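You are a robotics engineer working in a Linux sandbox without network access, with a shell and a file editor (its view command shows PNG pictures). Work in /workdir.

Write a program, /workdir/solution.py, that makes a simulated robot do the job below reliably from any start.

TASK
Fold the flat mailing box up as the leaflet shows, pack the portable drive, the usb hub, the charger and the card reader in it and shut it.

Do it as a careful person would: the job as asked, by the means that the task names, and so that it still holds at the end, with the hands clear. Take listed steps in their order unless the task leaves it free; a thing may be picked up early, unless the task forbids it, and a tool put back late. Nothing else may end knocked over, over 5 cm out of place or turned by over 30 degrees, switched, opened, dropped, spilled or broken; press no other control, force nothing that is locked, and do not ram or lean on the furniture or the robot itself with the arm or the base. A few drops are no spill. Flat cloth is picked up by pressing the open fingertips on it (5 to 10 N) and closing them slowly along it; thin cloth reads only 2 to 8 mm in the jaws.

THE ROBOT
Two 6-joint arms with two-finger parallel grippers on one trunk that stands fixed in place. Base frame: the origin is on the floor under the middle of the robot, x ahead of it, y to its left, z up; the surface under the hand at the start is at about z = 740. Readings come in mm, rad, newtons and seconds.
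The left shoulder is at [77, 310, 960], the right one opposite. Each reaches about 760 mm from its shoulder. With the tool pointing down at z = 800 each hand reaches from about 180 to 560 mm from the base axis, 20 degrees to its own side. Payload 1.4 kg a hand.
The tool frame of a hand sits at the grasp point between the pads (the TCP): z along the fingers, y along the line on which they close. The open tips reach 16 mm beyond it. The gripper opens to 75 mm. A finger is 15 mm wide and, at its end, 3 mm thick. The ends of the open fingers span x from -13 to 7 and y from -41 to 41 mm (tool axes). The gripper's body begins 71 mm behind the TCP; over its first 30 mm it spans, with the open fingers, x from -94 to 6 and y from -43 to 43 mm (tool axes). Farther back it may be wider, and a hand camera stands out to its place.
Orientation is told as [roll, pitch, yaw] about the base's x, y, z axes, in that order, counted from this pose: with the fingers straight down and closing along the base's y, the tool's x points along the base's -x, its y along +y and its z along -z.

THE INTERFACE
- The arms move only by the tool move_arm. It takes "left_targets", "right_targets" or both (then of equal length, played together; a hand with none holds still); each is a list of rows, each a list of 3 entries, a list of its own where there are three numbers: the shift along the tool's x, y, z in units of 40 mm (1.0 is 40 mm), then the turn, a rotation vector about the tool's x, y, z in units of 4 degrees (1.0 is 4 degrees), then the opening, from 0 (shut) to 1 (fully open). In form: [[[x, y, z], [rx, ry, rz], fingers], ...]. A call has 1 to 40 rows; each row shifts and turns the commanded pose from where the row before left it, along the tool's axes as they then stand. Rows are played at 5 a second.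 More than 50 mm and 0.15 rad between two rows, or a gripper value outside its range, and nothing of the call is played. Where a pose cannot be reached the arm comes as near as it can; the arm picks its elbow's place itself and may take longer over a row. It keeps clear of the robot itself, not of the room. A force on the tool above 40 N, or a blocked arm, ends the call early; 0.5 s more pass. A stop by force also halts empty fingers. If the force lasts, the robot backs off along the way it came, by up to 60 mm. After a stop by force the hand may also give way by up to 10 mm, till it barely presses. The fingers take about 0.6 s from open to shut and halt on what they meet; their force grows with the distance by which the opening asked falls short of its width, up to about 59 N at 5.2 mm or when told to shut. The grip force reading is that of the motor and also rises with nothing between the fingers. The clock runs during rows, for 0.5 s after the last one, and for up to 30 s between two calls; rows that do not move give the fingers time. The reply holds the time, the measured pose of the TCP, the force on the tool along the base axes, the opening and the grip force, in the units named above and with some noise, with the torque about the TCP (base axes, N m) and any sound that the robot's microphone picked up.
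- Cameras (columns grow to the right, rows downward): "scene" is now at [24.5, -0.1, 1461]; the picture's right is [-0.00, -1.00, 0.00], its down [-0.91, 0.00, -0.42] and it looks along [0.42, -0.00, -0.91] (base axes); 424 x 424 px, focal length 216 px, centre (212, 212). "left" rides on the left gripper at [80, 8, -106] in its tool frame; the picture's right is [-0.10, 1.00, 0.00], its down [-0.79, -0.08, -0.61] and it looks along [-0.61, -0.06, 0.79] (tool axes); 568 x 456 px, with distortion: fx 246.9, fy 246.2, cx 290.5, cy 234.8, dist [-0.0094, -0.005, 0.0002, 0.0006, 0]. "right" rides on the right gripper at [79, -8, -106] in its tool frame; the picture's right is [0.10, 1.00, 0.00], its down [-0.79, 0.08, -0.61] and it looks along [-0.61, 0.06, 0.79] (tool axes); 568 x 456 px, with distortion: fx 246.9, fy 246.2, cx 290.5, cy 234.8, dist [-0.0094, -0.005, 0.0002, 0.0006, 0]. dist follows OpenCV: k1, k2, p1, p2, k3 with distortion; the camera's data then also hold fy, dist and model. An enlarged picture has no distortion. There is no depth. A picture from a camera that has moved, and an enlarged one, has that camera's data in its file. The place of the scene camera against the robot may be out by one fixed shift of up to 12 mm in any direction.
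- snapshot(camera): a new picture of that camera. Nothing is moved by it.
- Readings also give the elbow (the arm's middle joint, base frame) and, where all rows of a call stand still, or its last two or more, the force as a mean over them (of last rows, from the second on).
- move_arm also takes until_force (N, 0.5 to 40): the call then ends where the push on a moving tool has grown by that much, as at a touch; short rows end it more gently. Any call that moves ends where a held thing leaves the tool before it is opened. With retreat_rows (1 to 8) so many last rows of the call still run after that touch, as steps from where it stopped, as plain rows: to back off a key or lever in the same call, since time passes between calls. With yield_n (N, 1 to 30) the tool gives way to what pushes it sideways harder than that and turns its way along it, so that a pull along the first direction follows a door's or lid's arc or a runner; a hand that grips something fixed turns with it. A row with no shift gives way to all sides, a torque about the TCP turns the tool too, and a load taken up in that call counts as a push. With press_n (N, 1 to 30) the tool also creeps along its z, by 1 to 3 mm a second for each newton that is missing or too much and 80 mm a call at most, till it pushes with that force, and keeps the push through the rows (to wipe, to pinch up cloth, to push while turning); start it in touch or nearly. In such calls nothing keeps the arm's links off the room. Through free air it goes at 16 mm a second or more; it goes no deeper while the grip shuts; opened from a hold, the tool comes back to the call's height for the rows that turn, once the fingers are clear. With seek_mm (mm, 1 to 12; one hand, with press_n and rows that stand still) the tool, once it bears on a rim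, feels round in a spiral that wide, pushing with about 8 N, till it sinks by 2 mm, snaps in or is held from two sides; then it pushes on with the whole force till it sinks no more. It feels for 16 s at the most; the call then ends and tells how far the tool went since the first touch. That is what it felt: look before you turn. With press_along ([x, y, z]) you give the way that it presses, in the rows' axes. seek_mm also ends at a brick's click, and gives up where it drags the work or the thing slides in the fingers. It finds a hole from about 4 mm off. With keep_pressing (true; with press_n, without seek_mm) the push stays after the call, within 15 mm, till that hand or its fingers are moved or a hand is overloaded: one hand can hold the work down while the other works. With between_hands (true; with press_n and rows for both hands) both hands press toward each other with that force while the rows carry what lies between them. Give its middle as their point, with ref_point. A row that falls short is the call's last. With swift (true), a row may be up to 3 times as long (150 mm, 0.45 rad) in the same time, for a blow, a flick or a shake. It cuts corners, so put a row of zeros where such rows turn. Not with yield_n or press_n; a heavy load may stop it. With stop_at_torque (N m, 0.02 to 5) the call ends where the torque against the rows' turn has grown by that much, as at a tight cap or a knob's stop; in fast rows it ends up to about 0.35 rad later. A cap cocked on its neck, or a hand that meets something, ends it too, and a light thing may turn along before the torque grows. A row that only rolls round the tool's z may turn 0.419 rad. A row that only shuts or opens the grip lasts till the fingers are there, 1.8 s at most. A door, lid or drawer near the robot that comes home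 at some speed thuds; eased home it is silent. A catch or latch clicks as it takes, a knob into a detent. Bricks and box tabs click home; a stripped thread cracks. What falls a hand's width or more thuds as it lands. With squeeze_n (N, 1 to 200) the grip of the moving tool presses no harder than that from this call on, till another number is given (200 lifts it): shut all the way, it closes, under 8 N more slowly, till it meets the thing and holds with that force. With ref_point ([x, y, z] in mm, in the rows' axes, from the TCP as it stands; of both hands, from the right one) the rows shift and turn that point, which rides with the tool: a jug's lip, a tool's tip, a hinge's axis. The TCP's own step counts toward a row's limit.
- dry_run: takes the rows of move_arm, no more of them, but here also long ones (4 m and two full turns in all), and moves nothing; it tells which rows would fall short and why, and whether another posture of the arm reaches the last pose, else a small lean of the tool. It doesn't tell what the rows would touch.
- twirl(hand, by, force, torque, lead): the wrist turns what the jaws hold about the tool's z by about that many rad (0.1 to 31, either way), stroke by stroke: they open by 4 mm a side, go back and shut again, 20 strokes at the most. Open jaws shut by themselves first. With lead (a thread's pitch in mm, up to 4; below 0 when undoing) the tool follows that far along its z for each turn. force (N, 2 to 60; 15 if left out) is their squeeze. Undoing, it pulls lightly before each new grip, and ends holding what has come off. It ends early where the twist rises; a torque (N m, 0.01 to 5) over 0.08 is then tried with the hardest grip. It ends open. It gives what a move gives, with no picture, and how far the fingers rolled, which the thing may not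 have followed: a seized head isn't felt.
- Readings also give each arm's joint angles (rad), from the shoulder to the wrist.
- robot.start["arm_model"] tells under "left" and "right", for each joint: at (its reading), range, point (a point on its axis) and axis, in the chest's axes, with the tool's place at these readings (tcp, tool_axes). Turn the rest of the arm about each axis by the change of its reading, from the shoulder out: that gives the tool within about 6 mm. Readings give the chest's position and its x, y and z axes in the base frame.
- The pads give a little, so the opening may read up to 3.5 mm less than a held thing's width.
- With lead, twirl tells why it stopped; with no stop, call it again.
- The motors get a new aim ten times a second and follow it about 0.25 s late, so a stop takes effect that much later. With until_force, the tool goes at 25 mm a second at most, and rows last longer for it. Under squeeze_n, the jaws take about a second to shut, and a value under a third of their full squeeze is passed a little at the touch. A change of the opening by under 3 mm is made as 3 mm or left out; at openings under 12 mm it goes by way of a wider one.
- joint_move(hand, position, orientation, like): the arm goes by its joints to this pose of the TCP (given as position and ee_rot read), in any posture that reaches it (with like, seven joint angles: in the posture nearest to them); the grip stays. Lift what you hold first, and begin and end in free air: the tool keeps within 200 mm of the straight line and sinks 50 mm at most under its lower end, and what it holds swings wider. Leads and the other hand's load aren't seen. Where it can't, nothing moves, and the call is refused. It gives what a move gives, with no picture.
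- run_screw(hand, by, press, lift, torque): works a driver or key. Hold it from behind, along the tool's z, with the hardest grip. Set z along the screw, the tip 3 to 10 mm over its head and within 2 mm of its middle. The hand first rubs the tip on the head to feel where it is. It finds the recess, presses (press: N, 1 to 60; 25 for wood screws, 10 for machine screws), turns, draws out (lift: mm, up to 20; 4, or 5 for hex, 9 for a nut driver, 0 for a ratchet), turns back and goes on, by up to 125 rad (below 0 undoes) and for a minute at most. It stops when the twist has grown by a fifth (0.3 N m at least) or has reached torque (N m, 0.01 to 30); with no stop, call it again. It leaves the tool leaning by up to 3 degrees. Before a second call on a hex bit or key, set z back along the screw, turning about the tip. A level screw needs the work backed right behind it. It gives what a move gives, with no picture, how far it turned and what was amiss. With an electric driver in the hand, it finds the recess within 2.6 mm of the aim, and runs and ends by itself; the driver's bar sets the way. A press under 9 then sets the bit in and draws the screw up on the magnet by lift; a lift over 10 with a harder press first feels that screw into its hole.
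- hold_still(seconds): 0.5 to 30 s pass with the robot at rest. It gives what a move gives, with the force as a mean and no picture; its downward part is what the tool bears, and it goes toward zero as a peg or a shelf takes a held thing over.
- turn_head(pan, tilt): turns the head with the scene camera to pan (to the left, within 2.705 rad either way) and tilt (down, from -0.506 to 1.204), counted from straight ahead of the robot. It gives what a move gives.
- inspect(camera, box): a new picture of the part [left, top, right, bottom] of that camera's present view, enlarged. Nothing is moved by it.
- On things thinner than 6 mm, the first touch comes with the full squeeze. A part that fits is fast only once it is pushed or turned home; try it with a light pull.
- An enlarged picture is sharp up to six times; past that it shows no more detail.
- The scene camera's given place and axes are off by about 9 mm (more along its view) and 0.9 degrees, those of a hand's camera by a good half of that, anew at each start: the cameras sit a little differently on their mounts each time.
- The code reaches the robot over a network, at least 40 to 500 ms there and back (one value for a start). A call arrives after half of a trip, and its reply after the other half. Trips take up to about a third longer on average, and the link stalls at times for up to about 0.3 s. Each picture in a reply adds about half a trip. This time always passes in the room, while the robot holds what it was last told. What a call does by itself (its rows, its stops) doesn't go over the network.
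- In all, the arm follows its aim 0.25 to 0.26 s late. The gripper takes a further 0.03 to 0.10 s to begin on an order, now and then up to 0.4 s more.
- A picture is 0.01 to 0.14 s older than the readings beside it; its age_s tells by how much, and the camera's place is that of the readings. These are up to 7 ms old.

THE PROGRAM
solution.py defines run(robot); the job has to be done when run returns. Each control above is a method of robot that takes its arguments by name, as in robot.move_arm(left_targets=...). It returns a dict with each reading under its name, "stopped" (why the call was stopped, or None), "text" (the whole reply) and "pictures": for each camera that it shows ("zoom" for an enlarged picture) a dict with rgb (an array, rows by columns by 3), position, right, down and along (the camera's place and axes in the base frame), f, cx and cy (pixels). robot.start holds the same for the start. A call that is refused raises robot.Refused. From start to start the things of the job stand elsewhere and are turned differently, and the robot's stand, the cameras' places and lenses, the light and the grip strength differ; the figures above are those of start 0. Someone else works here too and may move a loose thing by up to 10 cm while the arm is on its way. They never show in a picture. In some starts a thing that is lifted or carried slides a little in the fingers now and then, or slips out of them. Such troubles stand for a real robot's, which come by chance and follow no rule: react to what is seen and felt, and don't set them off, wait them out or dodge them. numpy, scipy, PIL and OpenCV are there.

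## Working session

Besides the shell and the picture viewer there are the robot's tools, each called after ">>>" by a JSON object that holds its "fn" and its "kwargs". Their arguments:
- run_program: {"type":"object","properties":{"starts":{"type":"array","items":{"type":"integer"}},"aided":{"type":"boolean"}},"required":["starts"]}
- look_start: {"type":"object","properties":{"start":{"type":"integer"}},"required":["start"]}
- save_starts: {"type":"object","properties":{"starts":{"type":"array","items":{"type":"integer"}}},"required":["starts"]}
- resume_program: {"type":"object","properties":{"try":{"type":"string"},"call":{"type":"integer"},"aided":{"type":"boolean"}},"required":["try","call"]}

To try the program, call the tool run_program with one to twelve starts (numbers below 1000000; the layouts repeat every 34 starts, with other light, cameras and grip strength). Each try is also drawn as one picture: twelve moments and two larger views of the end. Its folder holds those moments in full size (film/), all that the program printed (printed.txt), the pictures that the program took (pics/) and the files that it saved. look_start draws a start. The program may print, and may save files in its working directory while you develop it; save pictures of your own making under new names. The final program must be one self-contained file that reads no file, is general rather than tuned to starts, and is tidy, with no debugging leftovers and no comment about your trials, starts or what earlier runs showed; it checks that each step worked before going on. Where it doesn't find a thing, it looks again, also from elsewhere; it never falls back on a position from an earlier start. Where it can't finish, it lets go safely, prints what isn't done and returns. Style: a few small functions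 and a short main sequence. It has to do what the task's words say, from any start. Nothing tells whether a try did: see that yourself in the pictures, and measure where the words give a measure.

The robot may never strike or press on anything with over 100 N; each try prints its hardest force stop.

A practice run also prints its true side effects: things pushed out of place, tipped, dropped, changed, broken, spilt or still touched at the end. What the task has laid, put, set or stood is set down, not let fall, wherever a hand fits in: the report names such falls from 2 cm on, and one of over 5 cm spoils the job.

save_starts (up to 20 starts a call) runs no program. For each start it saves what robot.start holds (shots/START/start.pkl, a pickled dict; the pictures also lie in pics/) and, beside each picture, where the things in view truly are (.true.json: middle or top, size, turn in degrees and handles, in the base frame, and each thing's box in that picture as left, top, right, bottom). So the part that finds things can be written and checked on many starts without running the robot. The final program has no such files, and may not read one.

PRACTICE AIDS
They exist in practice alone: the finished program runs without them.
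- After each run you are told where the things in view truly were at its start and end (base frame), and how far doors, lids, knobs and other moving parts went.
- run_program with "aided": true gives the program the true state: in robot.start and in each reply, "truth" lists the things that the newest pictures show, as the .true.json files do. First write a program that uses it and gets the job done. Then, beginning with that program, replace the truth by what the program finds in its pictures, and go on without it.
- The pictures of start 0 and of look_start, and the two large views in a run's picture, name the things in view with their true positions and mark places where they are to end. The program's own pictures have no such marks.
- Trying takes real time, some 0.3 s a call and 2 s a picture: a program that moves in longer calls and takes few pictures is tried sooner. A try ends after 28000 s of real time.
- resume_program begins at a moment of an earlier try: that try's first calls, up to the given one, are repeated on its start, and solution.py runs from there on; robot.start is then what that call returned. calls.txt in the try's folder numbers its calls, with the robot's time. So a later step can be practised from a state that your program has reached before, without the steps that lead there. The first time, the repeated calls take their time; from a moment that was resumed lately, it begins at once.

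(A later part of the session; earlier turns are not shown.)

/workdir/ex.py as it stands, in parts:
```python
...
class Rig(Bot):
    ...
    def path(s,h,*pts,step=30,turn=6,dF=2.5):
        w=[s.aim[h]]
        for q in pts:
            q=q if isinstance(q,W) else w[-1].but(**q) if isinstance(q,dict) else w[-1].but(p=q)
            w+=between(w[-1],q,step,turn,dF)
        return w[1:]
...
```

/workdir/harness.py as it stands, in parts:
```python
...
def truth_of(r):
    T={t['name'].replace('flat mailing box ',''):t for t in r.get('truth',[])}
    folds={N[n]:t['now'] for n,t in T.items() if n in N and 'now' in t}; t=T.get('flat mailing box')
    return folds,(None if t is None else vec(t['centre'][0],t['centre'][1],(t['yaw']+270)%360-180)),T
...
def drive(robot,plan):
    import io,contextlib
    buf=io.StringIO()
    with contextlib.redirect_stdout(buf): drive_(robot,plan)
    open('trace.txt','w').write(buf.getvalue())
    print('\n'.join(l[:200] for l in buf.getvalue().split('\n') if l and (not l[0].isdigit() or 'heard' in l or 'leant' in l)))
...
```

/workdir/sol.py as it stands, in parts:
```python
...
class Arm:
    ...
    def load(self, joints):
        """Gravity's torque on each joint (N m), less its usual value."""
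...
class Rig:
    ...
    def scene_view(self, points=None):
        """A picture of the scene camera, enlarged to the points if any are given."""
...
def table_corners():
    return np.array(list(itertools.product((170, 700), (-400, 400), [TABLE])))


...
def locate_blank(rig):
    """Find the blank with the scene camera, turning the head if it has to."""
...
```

```bash
cd /workdir; cat dry.py fake2.py coll.py lay.py t9.py; cat shots/0/pics/000_scene.true.json | head -c 5000
```

```text
"""offline: run the steps with ideal arms and no vision; prints reach trouble and small gaps"""
from harness import *
import harness,fake2
def quiet(rig,*u): rig.park()
Rig.look=quiet; DRY.append(1)
class F(fake2.Fake):
    def move_arm(s,**k):
        r=super().move_arm(**k)
        for h in('left','right'):
            if r[h+'_opening']<0.1 and any(f.function in('grip_wall','squeeze_double_wall','roll_front') for f in inspect.stack(0)): r[h+'_opening']=3
        r['text']='heard: click, click' if k.get('squeeze_n')==12 else 't:'; return r
Rig.tip=lambda rig,side: rig.aim(side).p
def make(place,cal=0):
    rig=begin(F(0)); rig.box=Box(place); return rig
if __name__=='__main__':
    VERBOSE[0]=int(sys.argv[1]); rig=make(vec(*eval(sys.argv[2])))
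    fold_tray(rig,RIGHT,vec(*eval(sys.argv[3]))); shut_box(rig); print(rig.robot.n,rig.robot.last['t'])
"""offline stand-in for the robot (ideal arms, still pictures)"""
import sys,pickle,runpy,os,numpy as np,cv2
sys.path.insert(0,'/workdir')
from sol import *
class Fake:
    class Refused(Exception): pass
    def __init__(s,n=0):
        s.start=pickle.load(open(f'/workdir/shots/{n}/start.pkl','rb')); s.r={k:v for k,v in s.start.items() if k not in('pictures','truth')}; s.r.update(text='t:',stopped=None)
        s.P={h:[vec(*s.r[h+'_position']),Rotation.from_euler('xyz',s.r[h+'_ee_rot']).as_matrix()@DOWN] for h in('left','right')}
    def move_arm(s,**k):
        r=dict(s.r); n=0
        for h in s.P:
            rows=k.get(h+'_targets',[]); assert len(rows)<=40 and (not rows or n in(0,len(rows))); n=max(n,len(rows))
            for d,w,g in rows:
                p,R=s.P[h]; assert norm(d)*40<=50 and np.radians(norm(w)*4)<=0.15 and 0<=g<=1,(d,w)
                s.P[h]=[p+R@vec(*d)*40,R@rot(w,4)]; r[h+'_opening']=75*g
            r[h+'_position']=s.P[h][0].tolist(); r[h+'_ee_rot']=Rotation.from_matrix(s.P[h][1]@DOWN).as_euler('xyz').tolist()
        r['t']+=0.8+0.2*n; s.r=r; return r
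    def joint_move(s,hand,position,orientation,like): return s.r
    def hold_still(s,seconds): s.r=dict(s.r,t=s.r['t']+seconds); return s.r
    def turn_head(s,pan,tilt): return s.r
    def snapshot(s,camera): return dict(pictures=s.start['pictures'])
    def inspect(s,camera,box):
        p=dict(s.start['pictures'][camera]); k=424/(box[2]-box[0]); assert min(box)>=0 and max(box)<=424
        p.update(rgb=cv2.resize(p['rgb'][box[1]:box[3],box[0]:box[2]],(424,424),interpolation=cv2.INTER_CUBIC),f=p['f']*k,cx=(p['cx']-box[0])*k,cy=(p['cy']-box[1])*k)
        return dict(pictures={'zoom':p})
if __name__=='__main__':
    os.chdir('/workdir/tmp'); runpy.run_path('/workdir/solution.py')['run'](Fake(int(sys.argv[1]) if len(sys.argv)>1 else 0))
from cal import *
def chain(a,b,r,n): return [(*(A(*a)+(A(*b)-A(*a))*k),r) for k in np.linspace(0,1,n)]
HAND=np.array(chain((-44,0,-166),(-44,0,-105),36,4)+chain((-20,-25,-86),(-20,25,-86),24,3)+chain((-72,-25,-86),(-72,25,-86),24,3)+chain((0,0,-150),(70,0,-115),13,5)+[(82,0,-108,26)]+chain((0,0,10),(-30,0,-55),10,4))
def balls(h,a):
    p,R,pts,ax=fk(h,a,True)
    return np.r_[np.c_[p+HAND[:,:3]@R.T,HAND[:,3]],chain(pts[2],pts[3],42,8),chain(pts[3],pts[4],48,3)]
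def gap(al,ar,who=False):
    L,R=balls('left',al),balls('right',ar); D=np.linalg.norm(L[:,None,:3]-R[:,:3],axis=2)-L[:,None,3]-R[:,3]
    return (D.min(),np.unravel_index(D.argmin(),D.shape)) if who else D.min()
if __name__=='__main__':
    import sys
    for run in sys.argv[1:]:
        log,ml=pickle.load(open(f'runs/{run}_start0/log.pkl','rb')); cur={}; out=[]
        for h in SIGN:
            if log: cur[h]=ik(h,*readpose(log[0]['read'],h))[0]
        for h,ac,am,F,T in ml:
            cur[h]=am
            if len(cur)==2: g,w=gap(cur['left'],cur['right'],True); out.append(f'{g:.0f}({w[0]},{w[1]})')
        print(run,' '.join(out))
from cal import *
import json,sys
ims=[]
for s in range(int(sys.argv[1]),int(sys.argv[2])):
    st=pickle.load(open(f'shots/{s}/start.pkl','rb')); pic=st['pictures']['scene']
    x,y=np.meshgrid(np.arange(880,60,-2.5),np.arange(480,-520,-2.5),indexing='ij')
    q=proj(pic,*campose(pic),np.stack([x,y,0*x+TABLE],-1)).astype(np.float32)
    im=cv2.remap(pic['rgb'],q[...,0],q[...,1],cv2.INTER_CUBIC)
    px=lambda p:(int((480-p[1])/2.5),int((880-p[0])/2.5))
    T={t['name']:t for t in json.load(open(f'shots/{s}/pics/000_scene.true.json'))['things']}
    t=T.get('flat mailing box')
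    if t:
        poly=np.r_[HALF,A(*HALF)[::-1]*[1,-1]]@Rz(t['yaw']+90)[:2,:2].T+t['centre'][:2]
        cv2.polylines(im,[np.int32([px(p) for p in poly])],True,(255,255,0),1)
    for n in ('portable drive','usb hub','charger','card reader'):
        if n in T:
            t=T[n]; c=A([1,1],[1,-1],[-1,-1],[-1,1])*t['size'][:2]/2@Rz(t['yaw'])[:2,:2].T+t['centre'][:2]
            cv2.polylines(im,[np.int32([px(p) for p in c])],True,(255,255,255),1)
    cv2.drawMarker(im,px((350,0)),(0,255,0),0,10)
    for sg in (1,-1): cv2.circle(im,px((60,sg*300)),int(520/2.5),(0,255,255),1)
    cv2.putText(im,str(s),(5,20),0,0.7,(255,255,0),2); ims.append(im)
while len(ims)%4: ims.append(0*ims[0])
cv2.imwrite('tmp/a.png',np.vstack([np.hstack(ims[i:i+4]) for i in range(0,len(ims),4)])[...,::-1])
from cal import *
import json
def poly_dist(poly,pts):
    return min(-cv2.pointPolygonTest(np.float32(poly),(float(p[0]),float(p[1])),True) for p in pts)
full=np.r_[HALF,A(*HALF)[::-1]*[1,-1]]
def foot(up):
    f=full.copy()
    for sg in up:
        m=(f[:,0]<123)&(f[:,1]*sg>106); f[m,1]=106*sg
    return f
for s in range(20):
    T={}
    for c in ('left','right','scene'):
        T.update({t['name']:t for t in json.load(open(f'shots/{s}/pics/000_{c}.true.json'))['things']})
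    t=T['flat mailing box']; b0=A(t['centre'][0],t['centre'][1],t['yaw']+90)
    W=lambda f,b:f@Rz(b[2])[:2,:2].T+b[:2]
    I={}
    for n in ('portable drive','usb hub','charger','card reader'):
        if n in T:
            t=T[n]; g=np.array([(a,c) for a in np.linspace(-1,1,5) for c in np.linspace(-1,1,7) if max(abs(a),abs(c))==1])
            I[n.split()[-1][:3]]=(g*t['size'][:2]/2@Rz(t['yaw'])[:2,:2].T+t['centre'][:2],t)
    d={h:np.linalg.norm(W(A([0,sg*147]),b0)[0]-BASE[h][:2]) for h,sg in SIGN.items()}; first=min(d,key=d.get)
    xmin=W(full,b0)[:,0].min(); out=[]
    for y0 in (0,-30,-60,-90):
        b1=A(370,y0,0); bad=[]
        for n,(P,t) in I.items():
            c=min(poly_dist(W(foot([SIGN[first]]),b0+(b1-b0)*k),P) for k in np.linspace(0.1,1,10)); e=poly_dist(W(full,b1),P)
            if c<3 or e<22: bad.append(n)
        out.append(','.join(bad) or '-')
    print(s,b0,first[0],int(d[first]),int(d[OTHER[first]]),'xmin',int(xmin),'clear0',[int(poly_dist(W(full,b0),P)) for P,t in I.values()],out,{n:int(min(np.linalg.norm(A(*t['centre'][:2])-BASE[h][:2]) for h in SIGN)) for n,(P,t) in I.items()})
{"time_s": 0.0, "things": [{"name": "flat mailing box", "centre": [350.0, -32.0, 741.0], "size": [203.0, 143.0, 3.0], "yaw": -90.0, "tilt": 0, "foot_top_z": [740.0, 743.0], "box": [192, 191, 249, 226]}, {"name": "portable drive", "centre": [295.0, 263.0, 748.0], "size": [54.0, 84.0, 17.0], "yaw": -107.0, "tilt": 0, "foot_top_z": [740.0, 757.0], "box": [126, 209, 150, 235]}, {"name": "flat mailing box inside", "top": [352.0, -32.0, 743.0], "size": [176.0, 106.0], "yaw": -90.0}, {"name": "usb hub", "centre": [529.0, 177.0, 749.0], "size": [32.0, 86.0, 18.0], "yaw": -27.0, "tilt": 0, "foot_top_z": [740.0, 758.0], "box": [156, 160, 178, 175]}, {"name": "charger", "centre":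 [278.0, -281.0, 750.0], "size": [40.0, 52.0, 20.0], "yaw": 28.0, "tilt": 0, "foot_top_z": [740.0, 760.0], "box": [282, 217, 301, 233]}, {"name": "card reader", "centre": [498.0, -258.0, 748.0], "size": [40.0, 66.0, 16.0], "yaw": -143.0, "tilt": 0, "foot_top_z": [740.0, 756.0], "box": [267, 171, 276, 181]}, {"name": "key brush", "centre": [245.0, 445.0, 781.0], "size": [24.0, 24.0, 83.0], "yaw": -90.0, "tilt": 0, "foot_top_z": [740.0, 823.0], "box": [68, 225, 88, 239]}, {"name": "lens pen", "centre": [245.0, 505.0, 773.0], "size": [16.0, 16.0, 66.0], "yaw": -90.0, "tilt": 0, "foot_top_z": [740.0, 806.0], "box": [53, 228, 70, 239]}, {"name": "flat mailing box right side", "centre": [350.0, -156.0, 741.0], "moves": "turns", "axis": [-1.0, 0.0, 0.0], "pivot": [350.0, -133.0, 741.0], "now": 0.0, "shut_open": [90.0, 0.0], "box": [247, 192, 262, 226]}, {"name": "flat mailing box right front ear", "centre": [253.0, -156.0, 741.0], "handles": [[231.0, -151.0, 741.0]], "moves": "turns", "axis": [0.0, 1.0, 0.0], "pivot": [282.0, -156.0, 741.0], "now": -0.0, "shut_open": [90.0, 0.0], "box": [250, 225, 262, 241]}, {"name": "air bulb", "centre": [245.0, 385.0, 784.0], "size": [42.0, 42.0, 88.0], "yaw": -90.0, "tilt": 0, "foot_top_z": [740.0, 828.0], "box": [88, 227, 108, 242]}, {"name": "flat mailing box front wall", "centre": [256.0, -32.0, 741.0], "moves": "turns", "axis": [0.0, 1.0, 0.0], "pivot": [279.0, -32.0, 741.0], "now": -0.0, "shut_open": [90.0, 0.0], "box": [191, 226, 251, 239]}, {"name": "flat mailing box wall top", "centre": [230.0, -32.0, 741.0], "moves": "turns", "axis": [0.0, 1.0, 0.0], "pivot": [234.0, -32.0, 741.0], "now": -0.0, "shut_open": [90.0, 0.0], "box": [193, 238, 250, 240]}, {"name": "flat mailing box inner wall", "centre": [205.0, -32.0, 741.0], "handles":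 [[191.0, -32.0, 741.0]], "moves": "turns", "axis": [0.0, 1.0, 0.0], "pivot": [227.0, -32.0, 741.0], "now": 0.0, "shut_open": [90.0, 0.0], "box": [193, 240, 250, 251]}, {"name": "flat mailing box right back ear", "centre": [444.0, -156.0, 741.0], "handles": [[463.0, -152.0, 741.0]], "moves": "turns", "axis": [0.0, -1.0, 0.0], "pivot": [418.0, -157.0, 741.0], "now": 0.0, "shut_open": [90.0, 0.0], "box": [247, 180, 258, 192]}, {"name": "flat mailing box back wall", "centre": [445.0, -32.0, 741.0], "moves": "turns", "axis": [0.0, -1.0, 0.0], "pivot": [422.0, -32.0, 741.0], "now": -0.0, "shut_open": [90.0, 0.0], "box": [193, 181, 247, 191]}]}
```

```bash
cd /workdir; python3 lay.py 0 20; python3 t9.py; cp tmp/a.png tmp/layouts.png
```

```text
0 [350. -32.   0.] r 314 343 xmin 185 clear0 [110, 28, 69, 56] ['hub', '-', '-', 'cha,rea'] {'dri': 237, 'hub': 484, 'cha': 218, 'rea': 440}
1 [379.  31.  -3.] l 348 361 xmin 209 clear0 [21, 51, 56, 38] ['rea', 'cha,rea', 'cha,rea', 'cha,rea'] {'dri': 246, 'hub': 332, 'cha': 340, 'rea': 502}
2 [ 443. -112.    8.] r 405 449 xmin 266 clear0 [132, 19, 23, 27] ['dri,hub', 'hub', 'hub', '-'] {'dri': 321, 'hub': 582, 'cha': 546, 'rea': 270}
3 [348.   3.  24.] l 280 386 xmin 158 clear0 [75, 48, 43, 114] ['-', '-', 'cha,rea', 'cha,rea'] {'dri': 226, 'hub': 523, 'cha': 289, 'rea': 521}
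4 [389. -38. -12.] r 320 408 xmin 207 clear0 [15, 28, 76, 104] ['dri,hub', 'dri,hub', 'hub', 'cha'] {'dri': 395, 'hub': 562, 'cha': 247, 'rea': 336}
5 [388. -51.  -8.] r 324 404 xmin 211 clear0 [60, 70, 14, 30] ['dri', '-', 'cha,rea', 'cha,rea'] {'dri': 369, 'hub': 622, 'cha': 383, 'rea': 247}
6 [384. -73.  14.] l 369 369 xmin 200 clear0 [22, 47, 106, 78] ['dri', 'dri', '-', 'rea'] {'dri': 362, 'hub': 569, 'cha': 426, 'rea': 533}
7 [ 451. -150.    5.] r 403 484 xmin 278 clear0 [54, 57, 11, 42] ['dri,hub', 'dri,hub', 'dri,hub', 'dri'] {'dri': 348, 'hub': 607, 'cha': 288, 'rea': 446}
8 [381. -24.   7.] l 351 363 xmin 205 clear0 [10, 35, 74, 49] ['dri', '-', 'rea', 'cha,rea'] {'dri': 354, 'hub': 527, 'cha': 362, 'rea': 494}
9 [419.  22. -30.] r 345 458 xmin 228 clear0 [14, 37, 138, 58] ['-', '-', '-', 'cha,rea'] {'dri': 311, 'hub': 524, 'cha': 235, 'rea': 408}
10 [ 342. -123.   27.] r 351 362 xmin 151 clear0 [23, 41, 58, 84] ['dri,hub', 'dri,hub', 'dri,hub', 'dri,hub'] {'dri': 325, 'hub': 272, 'cha': 193, 'rea': 432}
11 [454.   2. -26.] r 370 487 xmin 263 clear0 [22, 73, 102, 75] ['-', '-', 'cha', 'cha'] {'dri': 297, 'hub': 519, 'cha': 272, 'rea': 416}
12 [356. -35.  25.] l 308 381 xmin 165 clear0 [75, 33, 13, 95] ['hub', 'hub,rea', 'cha,rea', 'cha,rea'] {'dri': 278, 'hub': 257, 'cha': 246, 'rea': 555}
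13 [476. -56. -23.] r 374 522 xmin 286 clear0 [5, 58, 57, 27] ['dri,hub', 'dri', 'dri', 'dri'] {'dri': 351, 'hub': 593, 'cha': 411, 'rea': 545}
14 [426. -61. -14.] r 344 457 xmin 242 clear0 [49, 41, 38, 22] ['dri,hub', 'hub', '-', 'cha'] {'dri': 304, 'hub': 643, 'cha': 373, 'rea': 656}
15 [317.  21. -13.] r 285 320 xmin 134 clear0 [24, 45, 90, 35] ['-', 'rea', 'rea', 'cha,rea'] {'dri': 248, 'hub': 398, 'cha': 312, 'rea': 406}
16 [451. -26.  26.] l 379 477 xmin 260 clear0 [4, 61, 45, 32] ['dri,hub', 'hub', 'cha', 'cha,rea'] {'dri': 392, 'hub': 282, 'cha': 259, 'rea': 387}
17 [449.  10.   4.] l 404 431 xmin 277 clear0 [57, 29, 4, 23] ['cha,rea', 'cha,rea', 'cha,rea', 'cha,rea'] {'dri': 378, 'hub': 596, 'cha': 349, 'rea': 510}
18 [451.  35.  20.] l 363 483 xmin 263 clear0 [111, 23, 65, 37] ['rea', 'cha,rea', 'cha,rea', 'cha,rea'] {'dri': 292, 'hub': 507, 'cha': 288, 'rea': 473}
19 [327. -24.   0.] r 296 320 xmin 162 clear0 [72, 57, 28, 23] ['-', 'rea', 'cha,rea', 'cha,rea'] {'dri': 268, 'hub': 508, 'cha': 231, 'rea': 398}
```

View /workdir/tmp/layouts.png

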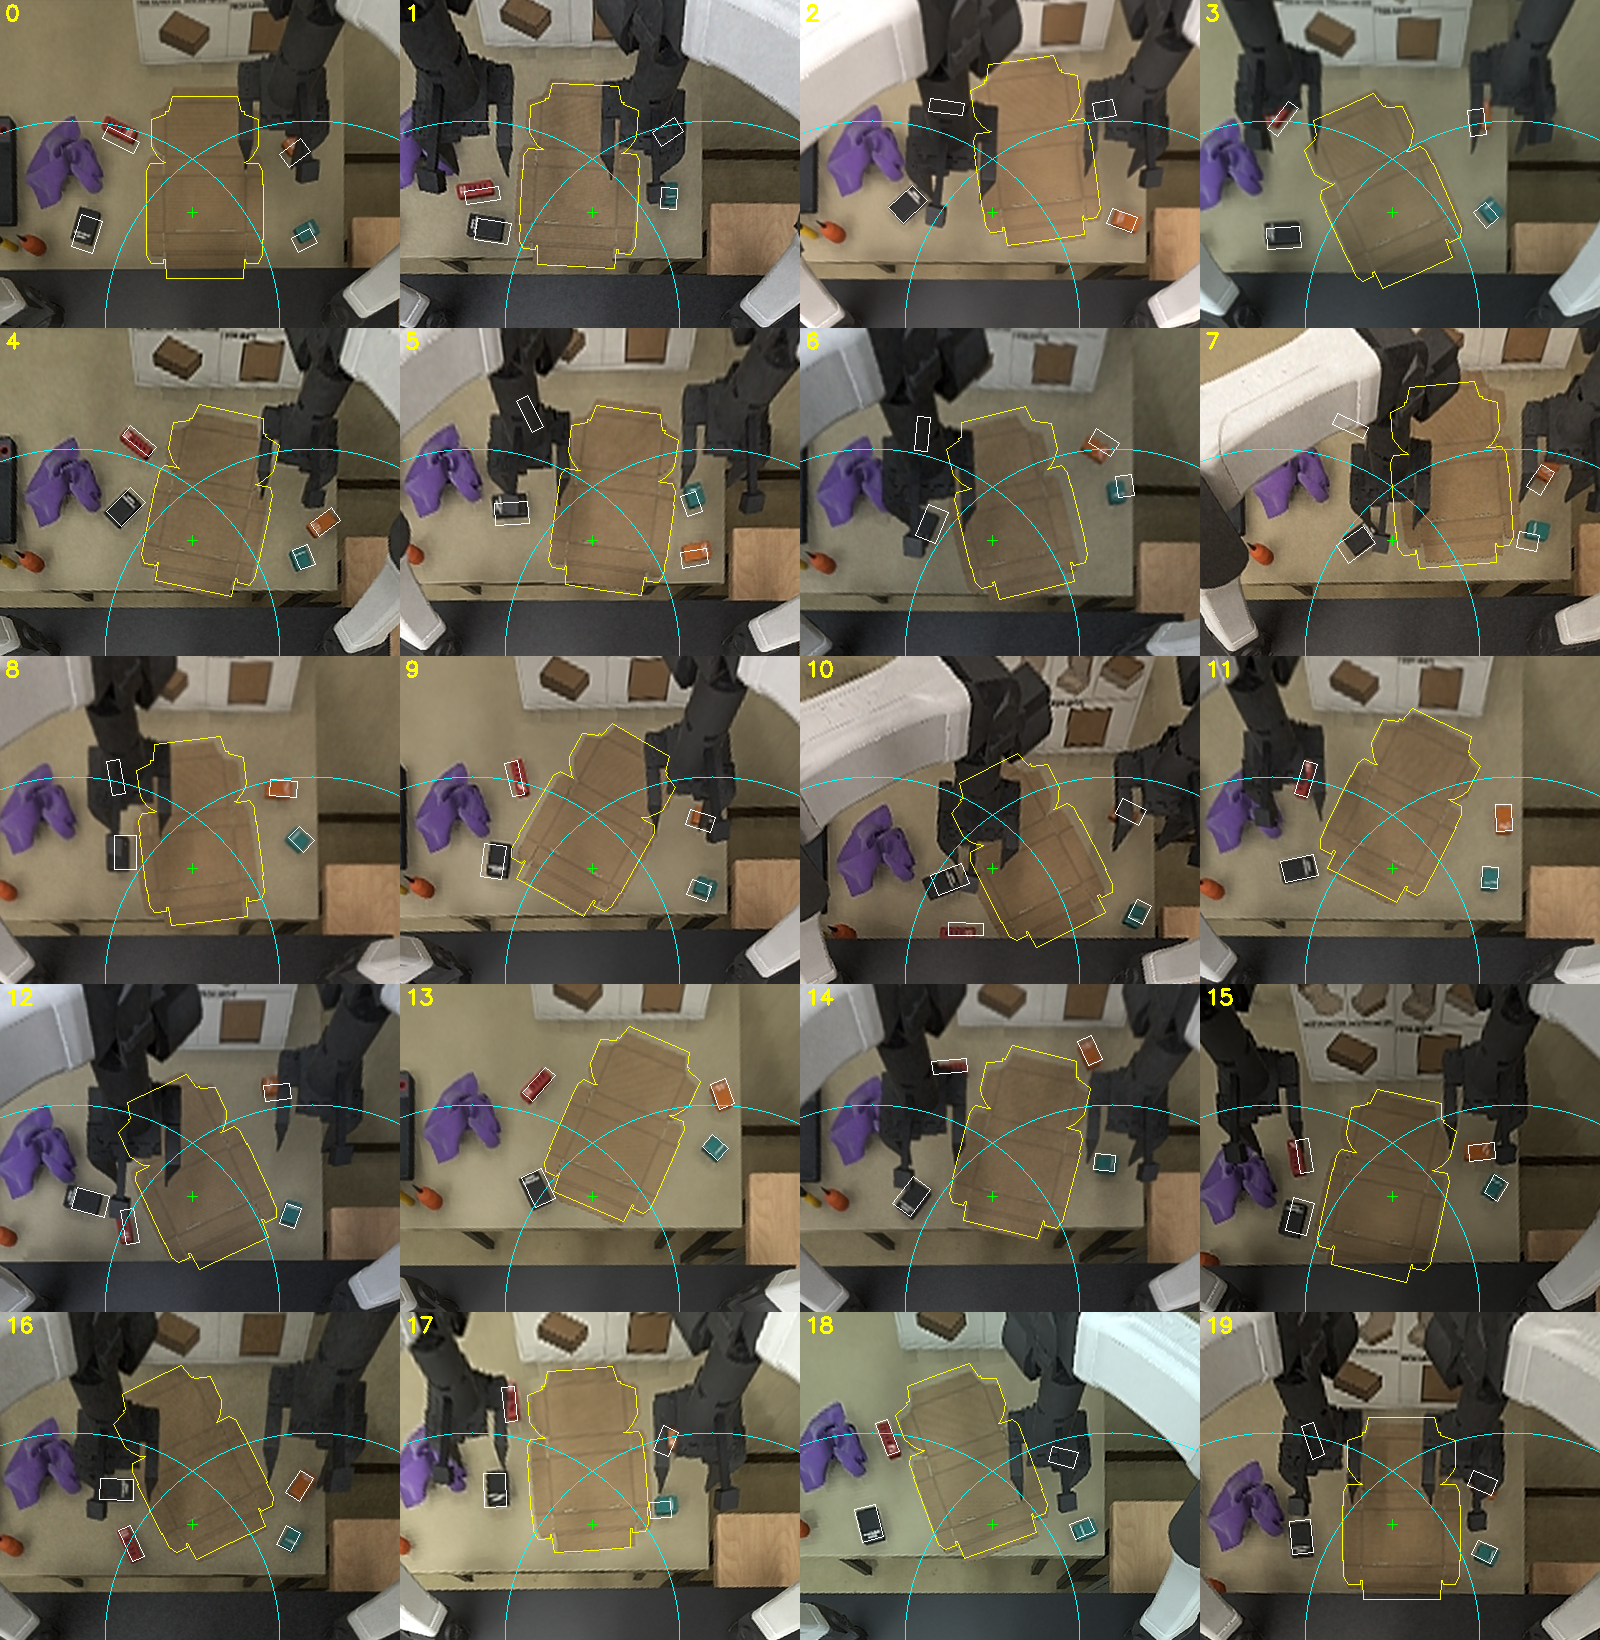

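```bash
cd /workdir; ls runs/065_start7/pics | head -8; python3 - <<'E'
import pickle,numpy as np,cv2,glob,json
from sol import *
s=pickle.load(open('runs/066_start0/survey.pkl','rb')); print([type(x) for x in s]); print(s[0]['rgb'].shape)
ims=[]
for n in (0,7,10,13):
    f=sorted(glob.glob(f'runs/065_start{n}/pics/*scene.png'))
    print(f[:4])
    g=[x for x in f if '000_' not in x][0]
    ims.append(cv2.resize(cv2.imread(g),None,fx=1.8,fy=1.8,interpolation=cv2.INTER_CUBIC)[180:620])
cv2.imwrite('tmp/a.png',np.vstack([np.hstack(ims[:2]),np.hstack(ims[2:])]))
E
```

```text
000_left.json
000_left.png
000_right.json
000_right.png
000_scene.json
000_scene.png
004_scene.json
004_scene.png
[<class 'dict'>, <class 'tuple'>, <class 'sol.Box'>, <class 'dict'>, <class 'tuple'>]
(424, 424, 3)
['runs/065_start0/pics/000_scene.png', 'runs/065_start0/pics/003_scene.png']
['runs/065_start7/pics/000_scene.png', 'runs/065_start7/pics/004_scene.png']
['runs/065_start10/pics/000_scene.png', 'runs/065_start10/pics/004_scene.png']
['runs/065_start13/pics/000_scene.png', 'runs/065_start13/pics/003_scene.png']
```

View /workdir/tmp/a.png

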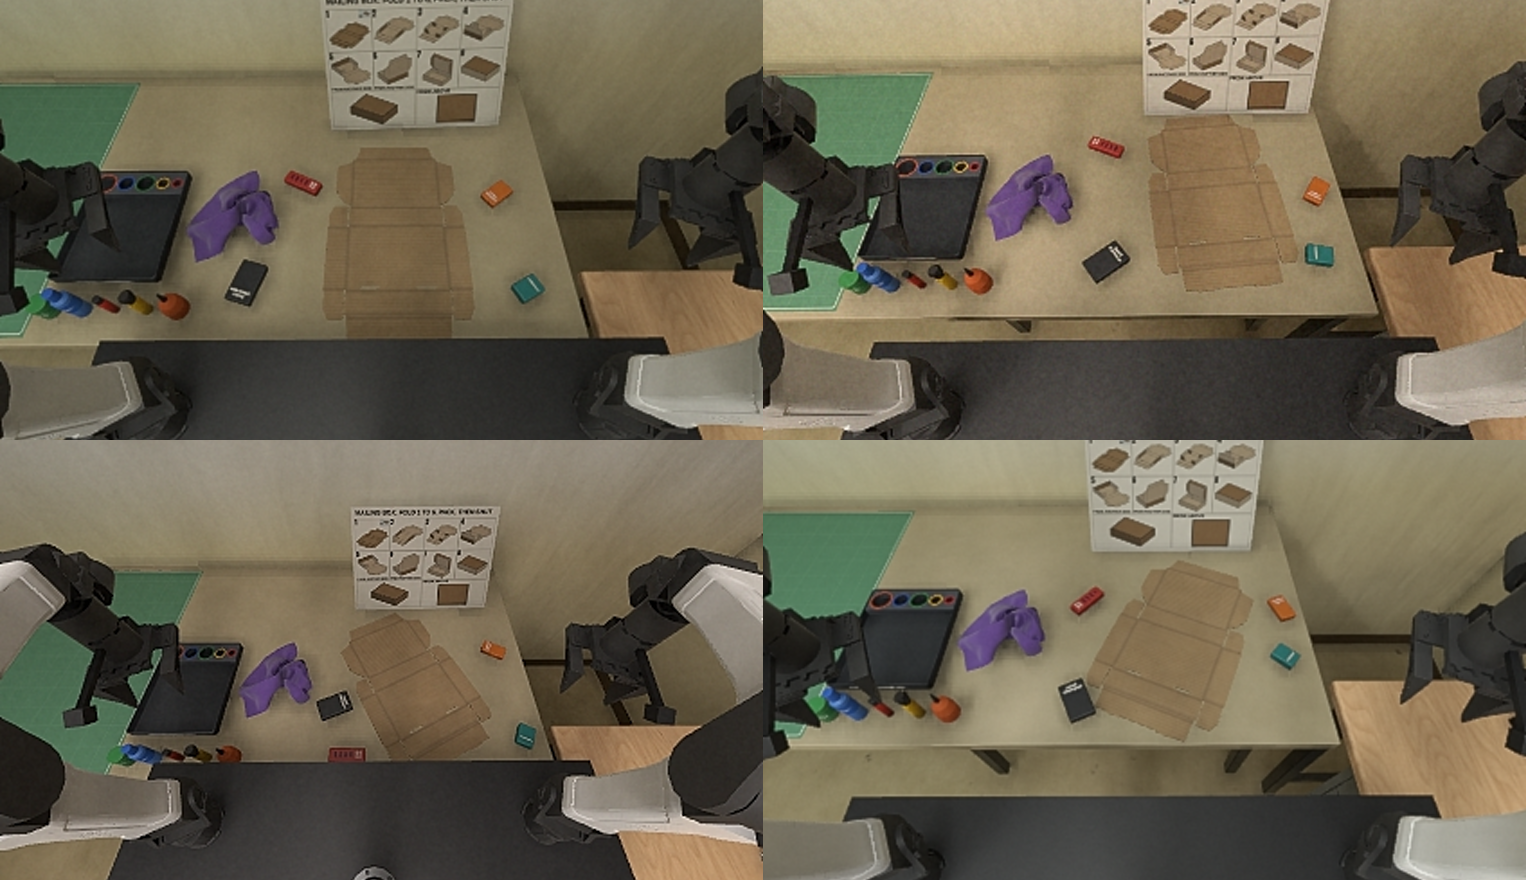

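```bash
cd /workdir; cat > solution.py <<'E'
import sys; sys.path.insert(0,'/workdir')
from harness import *
def plan(rig):
    locate_blank(rig)
    v=rig.scene_view(table_corners())
    pickle.dump((v.picture,v.camera,rig.box.place,truth_of(rig.robot.last)),open('over.pkl','wb'))
def run(robot): drive(robot,plan)
E
```

```text
(no output)
```

>>> {"fn": "run_program", "kwargs": {"starts": [1,2,3,4,7,9,10,12,14,15,17,18], "aided": true}}

```text
start 1: the program ran to its end; ended at 7 s after 5 calls; force stops 0; side effects: none; picture: runs/075_start1/film.png
truly, at the start (base frame, mm): flat mailing box middle [379.0, 31.0, 741.0], turned -93.0 degrees; portable drive middle [301.0, 248.0, 748.0], turned 171.0 degrees; flat mailing box inside top [381.0, 31.0, 743.0], turned -93.0 degrees; usb hub middle [391.0, 274.0, 749.0], turned -171.0 degrees; charger middle [383.0, -193.0, 750.0], turned -93.0 degrees; card reader middle [550.0, -190.0, 748.0], turned 34.0 degrees; flat mailing box right front ear middle [276.0, -87.0, 741.0], turned to -0.0 degrees (shut 90.0, open 0.0); flat mailing box right side middle [372.0, -93.0, 741.0], turned to 0.0 degrees (shut 90.0, open 0.0); flat mailing box front wall middle [285.0, 36.0, 741.0], turned to -0.0 degrees (shut 90.0, open 0.0); flat mailing box wall top middle [259.0, 38.0, 741.0], turned to -0.0 degrees (shut 90.0, open 0.0); flat mailing box inner wall middle [234.0, 39.0, 741.0], turned to -0.0 degrees (shut 90.0, open 0.0); flat mailing box right back ear middle [466.0, -98.0, 741.0], turned to 0.0 degrees (shut 90.0, open 0.0); flat mailing box left front ear middle [290.0, 160.0, 741.0], turned to -0.0 degrees (shut 90.0, open 0.0); flat mailing box back wall middle [474.0, 26.0,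 741.0], turned to -0.0 degrees (shut 90.0, open 0.0); flat mailing box left side middle [386.0, 155.0, 741.0], turned to 0.0 degrees (shut 90.0, open 0.0); flat mailing box right lid wing middle [559.0, -93.0, 741.0], turned to 0.0 degrees (shut 90.0, open 0.0)
truly, at the end (base frame, mm): flat mailing box middle [379.0, 31.0, 741.0], turned -93.0 degrees; portable drive middle [301.0, 248.0, 748.0], turned 171.0 degrees; flat mailing box inside top [381.0, 31.0, 743.0], turned -93.0 degrees; usb hub middle [391.0, 274.0, 749.0], turned -171.0 degrees; charger middle [383.0, -193.0, 750.0], turned -93.0 degrees; card reader middle [550.0, -190.0, 748.0], turned 34.0 degrees; air bulb middle [295.0, 485.0, 784.0], turned -90.0 degrees; key brush middle [295.0, 545.0, 781.0], turned -90.0 degrees; lens pen middle [295.0, 605.0, 773.0], turned -90.0 degrees; purple cloth middle [496.0, 396.0, 760.0], its own corners [[442.0, 322.0, 742.0], [510.0, 369.0, 741.0], [621.0, 391.0, 741.0], [391.0, 477.0, 741.0]], 31% lying open; flat mailing box left front ear middle [290.0, 160.0, 741.0], turned to -0.0 degrees (shut 90.0, open 0.0); supply tester middle [220.0, -660.0, 751.0], turned -176.0 degrees; flat mailing box left side middle [386.0, 155.0, 741.0], turned to 0.0 degrees (shut 90.0, open 0.0); wide supply plug middle [76.0, -656.0, 745.0], turned 165.0 degrees; flat mailing box right front ear middle [276.0, -87.0, 741.0], turned to -0.0 degrees (shut 90.0, open 0.0); flat mailing box right side middle [372.0, -93.0, 741.0], turned to 0.0 degrees (shut 90.0, open 0.0)
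truly, parts that move: flat mailing box right front ear turns from 90 (shut) to 0 (open) degrees: -0 at the start, -0 to -0 on the way, -0 at the end; flat mailing box right side turns from 90 (shut) to 0 (open) degrees: 0 at the start, 0 to 0 on the way, 0 at the end; flat mailing box front wall turns from 90 (shut) to 0 (open) degrees: -0 at the start, -0 to -0 on the way, -0 at the end; flat mailing box wall top turns from 90 (shut) to 0 (open) degrees: -0 at the start, -0 to -0 on the way, -0 at the end; flat mailing box inner wall turns from 90 (shut) to 0 (open) degrees: -0 at the start, -0 to -0 on the way, -0 at the end; flat mailing box right back ear turns from 90 (shut) to 0 (open) degrees: 0 at the start, 0 to 0 on the way, 0 at the end; flat mailing box left front ear turns from 90 (shut) to 0 (open) degrees: -0 at the start, -0 to -0 on the way, -0 at the end; flat mailing box back wall turns from 90 (shut) to 0 (open) degrees: -0 at the start, -0 to -0 on the way, -0 at the end
end t=5 calls=5 real=12 cpu=2

start 2: the program ran to its end; ended at 8 s after 5 calls; force stops 0; side effects: none; picture: runs/075_start2/film.png
truly, at the start (base frame, mm): flat mailing box middle [443.0, -112.0, 741.0], turned -82.0 degrees; portable drive middle [369.0, 210.0, 748.0], turned 43.0 degrees; flat mailing box inside top [445.0, -112.0, 743.0], turned -82.0 degrees; usb hub middle [612.0, 113.0, 749.0], turned 172.0 degrees; charger middle [606.0, -281.0, 750.0], turned -168.0 degrees; card reader middle [329.0, -325.0, 748.0], turned 160.0 degrees; flat mailing box right front ear middle [363.0, -248.0, 741.0], turned to -0.0 degrees (shut 90.0, open 0.0); flat mailing box wall top middle [324.0, -128.0, 741.0], turned to -0.0 degrees (shut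 90.0, open 0.0); flat mailing box front wall middle [350.0, -124.0, 741.0], turned to -0.0 degrees (shut 90.0, open 0.0); flat mailing box inner wall middle [299.0, -131.0, 741.0], turned to 0.0 degrees (shut 90.0, open 0.0); flat mailing box right side middle [459.0, -235.0, 741.0], turned to 0.0 degrees (shut 90.0, open 0.0); flat mailing box left front ear middle [331.0, -2.0, 741.0], turned to -0.0 degrees (shut 90.0, open 0.0); flat mailing box left side middle [427.0, 11.0, 741.0], turned to 0.0 degrees (shut 90.0, open 0.0); flat mailing box right back ear middle [552.0, -223.0, 741.0], turned to 0.0 degrees (shut 90.0, open 0.0); flat mailing box back wall middle [537.0, -100.0, 741.0], turned to -0.0 degrees (shut 90.0, open 0.0); flat mailing box left back ear middle [520.0, 23.0, 741.0], turned to 0.0 degrees (shut 90.0, open 0.0)
truly, at the end (base frame, mm): flat mailing box middle [443.0, -112.0, 741.0], turned -82.0 degrees; portable drive middle [369.0, 210.0, 748.0], turned 43.0 degrees; flat mailing box inside top [445.0, -112.0, 743.0], turned -82.0 degrees; usb hub middle [612.0, 113.0, 749.0], turned 172.0 degrees; charger middle [606.0, -281.0, 750.0], turned -168.0 degrees; card reader middle [329.0, -325.0, 748.0], turned 160.0 degrees; key brush middle [295.0, 445.0, 781.0], turned -90.0 degrees; air bulb middle [295.0, 385.0, 784.0], turned -90.0 degrees; lens pen middle [295.0, 505.0, 773.0], turned -90.0 degrees; flat mailing box right front ear middle [363.0, -248.0, 741.0], turned to -0.0 degrees (shut 90.0, open 0.0); purple cloth middle [496.0, 296.0, 760.0], its own corners [[442.0, 222.0, 742.0], [510.0, 269.0, 741.0], [621.0, 291.0, 741.0], [391.0, 377.0, 741.0]], 31% lying open; flat mailing box right side middle [459.0, -235.0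, 741.0], turned to 0.0 degrees (shut 90.0, open 0.0); flat mailing box inner wall middle [299.0, -131.0, 741.0], turned to 0.0 degrees (shut 90.0, open 0.0); flat mailing box wall top middle [324.0, -128.0, 741.0], turned to -0.0 degrees (shut 90.0, open 0.0); flat mailing box front wall middle [350.0, -124.0, 741.0], turned to -0.0 degrees (shut 90.0, open 0.0); kit tray middle [476.0, 540.0, 753.0], turned -90.0 degrees
truly, parts that move: flat mailing box right front ear turns from 90 (shut) to 0 (open) degrees: -0 at the start, -0 to -0 on the way, -0 at the end; flat mailing box wall top turns from 90 (shut) to 0 (open) degrees: -0 at the start, -0 to -0 on the way, -0 at the end; flat mailing box front wall turns from 90 (shut) to 0 (open) degrees: -0 at the start, -0 to -0 on the way, -0 at the end; flat mailing box inner wall turns from 90 (shut) to 0 (open) degrees: 0 at the start, 0 to 0 on the way, 0 at the end; flat mailing box right side turns from 90 (shut) to 0 (open) degrees: 0 at the start, 0 to 0 on the way, 0 at the end; flat mailing box left front ear turns from 90 (shut) to 0 (open) degrees: -0 at the start, -0 to -0 on the way, -0 at the end; flat mailing box left side turns from 90 (shut) to 0 (open) degrees: 0 at the start, 0 to 0 on the way, 0 at the end; flat mailing box right back ear turns from 90 (shut) to 0 (open) degrees: 0 at the start, 0 to 0 on the way, 0 at the end
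end t=5 calls=5 real=12 cpu=2

start 3: the program ran to its end; ended at 5 s after 5 calls; force stops 0; side effects: none; picture: runs/075_start3/film.png
truly, at the start (base frame, mm): flat mailing box middle [348.0, 3.0, 741.0], turned -66.0 degrees; portable drive middle [285.0, 271.0, 748.0], turned -176.0 degrees; flat mailing box inside top [350.0, 4.0, 743.0], turned -66.0 degrees; usb hub middle [583.0, 273.0, 749.0], turned -127.0 degrees; charger middle [342.0, -235.0, 750.0], turned 131.0 degrees; card reader middle [574.0, -212.0, 748.0], turned 97.0 degrees; flat mailing box left back ear middle [383.0, 154.0, 741.0], turned to 0.0 degrees (shut 90.0, open 0.0); flat mailing box right front ear middle [311.0, -150.0, 741.0], turned to -0.0 degrees (shut 90.0, open 0.0); flat mailing box right side middle [399.0, -110.0, 741.0], turned to 0.0 degrees (shut 90.0, open 0.0); flat mailing box left side middle [297.0, 116.0, 741.0], turned to 0.0 degrees (shut 90.0, open 0.0); flat mailing box left lid wing middle [472.0, 183.0, 741.0], turned to 0.0 degrees (shut 90.0, open 0.0); flat mailing box back wall middle [434.0, 41.0, 741.0], turned to -0.0 degrees (shut 90.0, open 0.0); flat mailing box right back ear middle [484.0, -72.0, 741.0], turned to 0.0 degrees (shut 90.0, open 0.0); flat mailing box front wall middle [262.0, -36.0, 741.0], turned to -0.0 degrees (shut 90.0, open 0.0); flat mailing box wall top middle [239.0, -46.0, 741.0], turned to -0.0 degrees (shut 90.0, open 0.0); flat mailing box left front ear middle [209.0, 77.0, 741.0], turned to -0.0 degrees (shut 90.0, open 0.0)
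truly, at the end (base frame, mm): flat mailing box middle [348.0, 3.0, 741.0], turned -66.0 degrees; portable drive middle [285.0, 271.0, 748.0], turned -176.0 degrees; flat mailing box inside top [350.0, 4.0, 743.0], turned -66.0 degrees; usb hub middle [583.0, 273.0, 749.0], turned -127.0 degrees; charger middle [342.0, -235.0, 750.0], turned 131.0 degrees; card reader middle [574.0, -212.0, 748.0], turned 97.0 degrees; air bulb middle [245.0, 485.0, 784.0], turned -90.0 degrees; key brush middle [245.0, 545.0, 781.0], turned -90.0 degrees; purple cloth middle [446.0, 396.0, 760.0], its own corners [[392.0, 322.0, 742.0], [460.0, 369.0, 741.0], [571.0, 391.0, 741.0], [341.0, 477.0, 741.0]], 31% lying open; lens pen middle [245.0, 605.0, 773.0], turned -90.0 degrees; flat mailing box right front ear middle [311.0, -150.0, 741.0], turned to -0.0 degrees (shut 90.0, open 0.0); flat mailing box left back ear middle [383.0, 154.0, 741.0], turned to 0.0 degrees (shut 90.0, open 0.0); flat mailing box left side middle [297.0, 116.0, 741.0], turned to 0.0 degrees (shut 90.0, open 0.0); supply tester middle [170.0, -660.0, 751.0], turned -176.0 degrees; flat mailing box left lid wing middle [472.0, 183.0, 741.0], turned to 0.0 degrees (shut 90.0, open 0.0); flat mailing box right side middle [399.0, -110.0, 741.0], turned to 0.0 degrees (shut 90.0, open 0.0)
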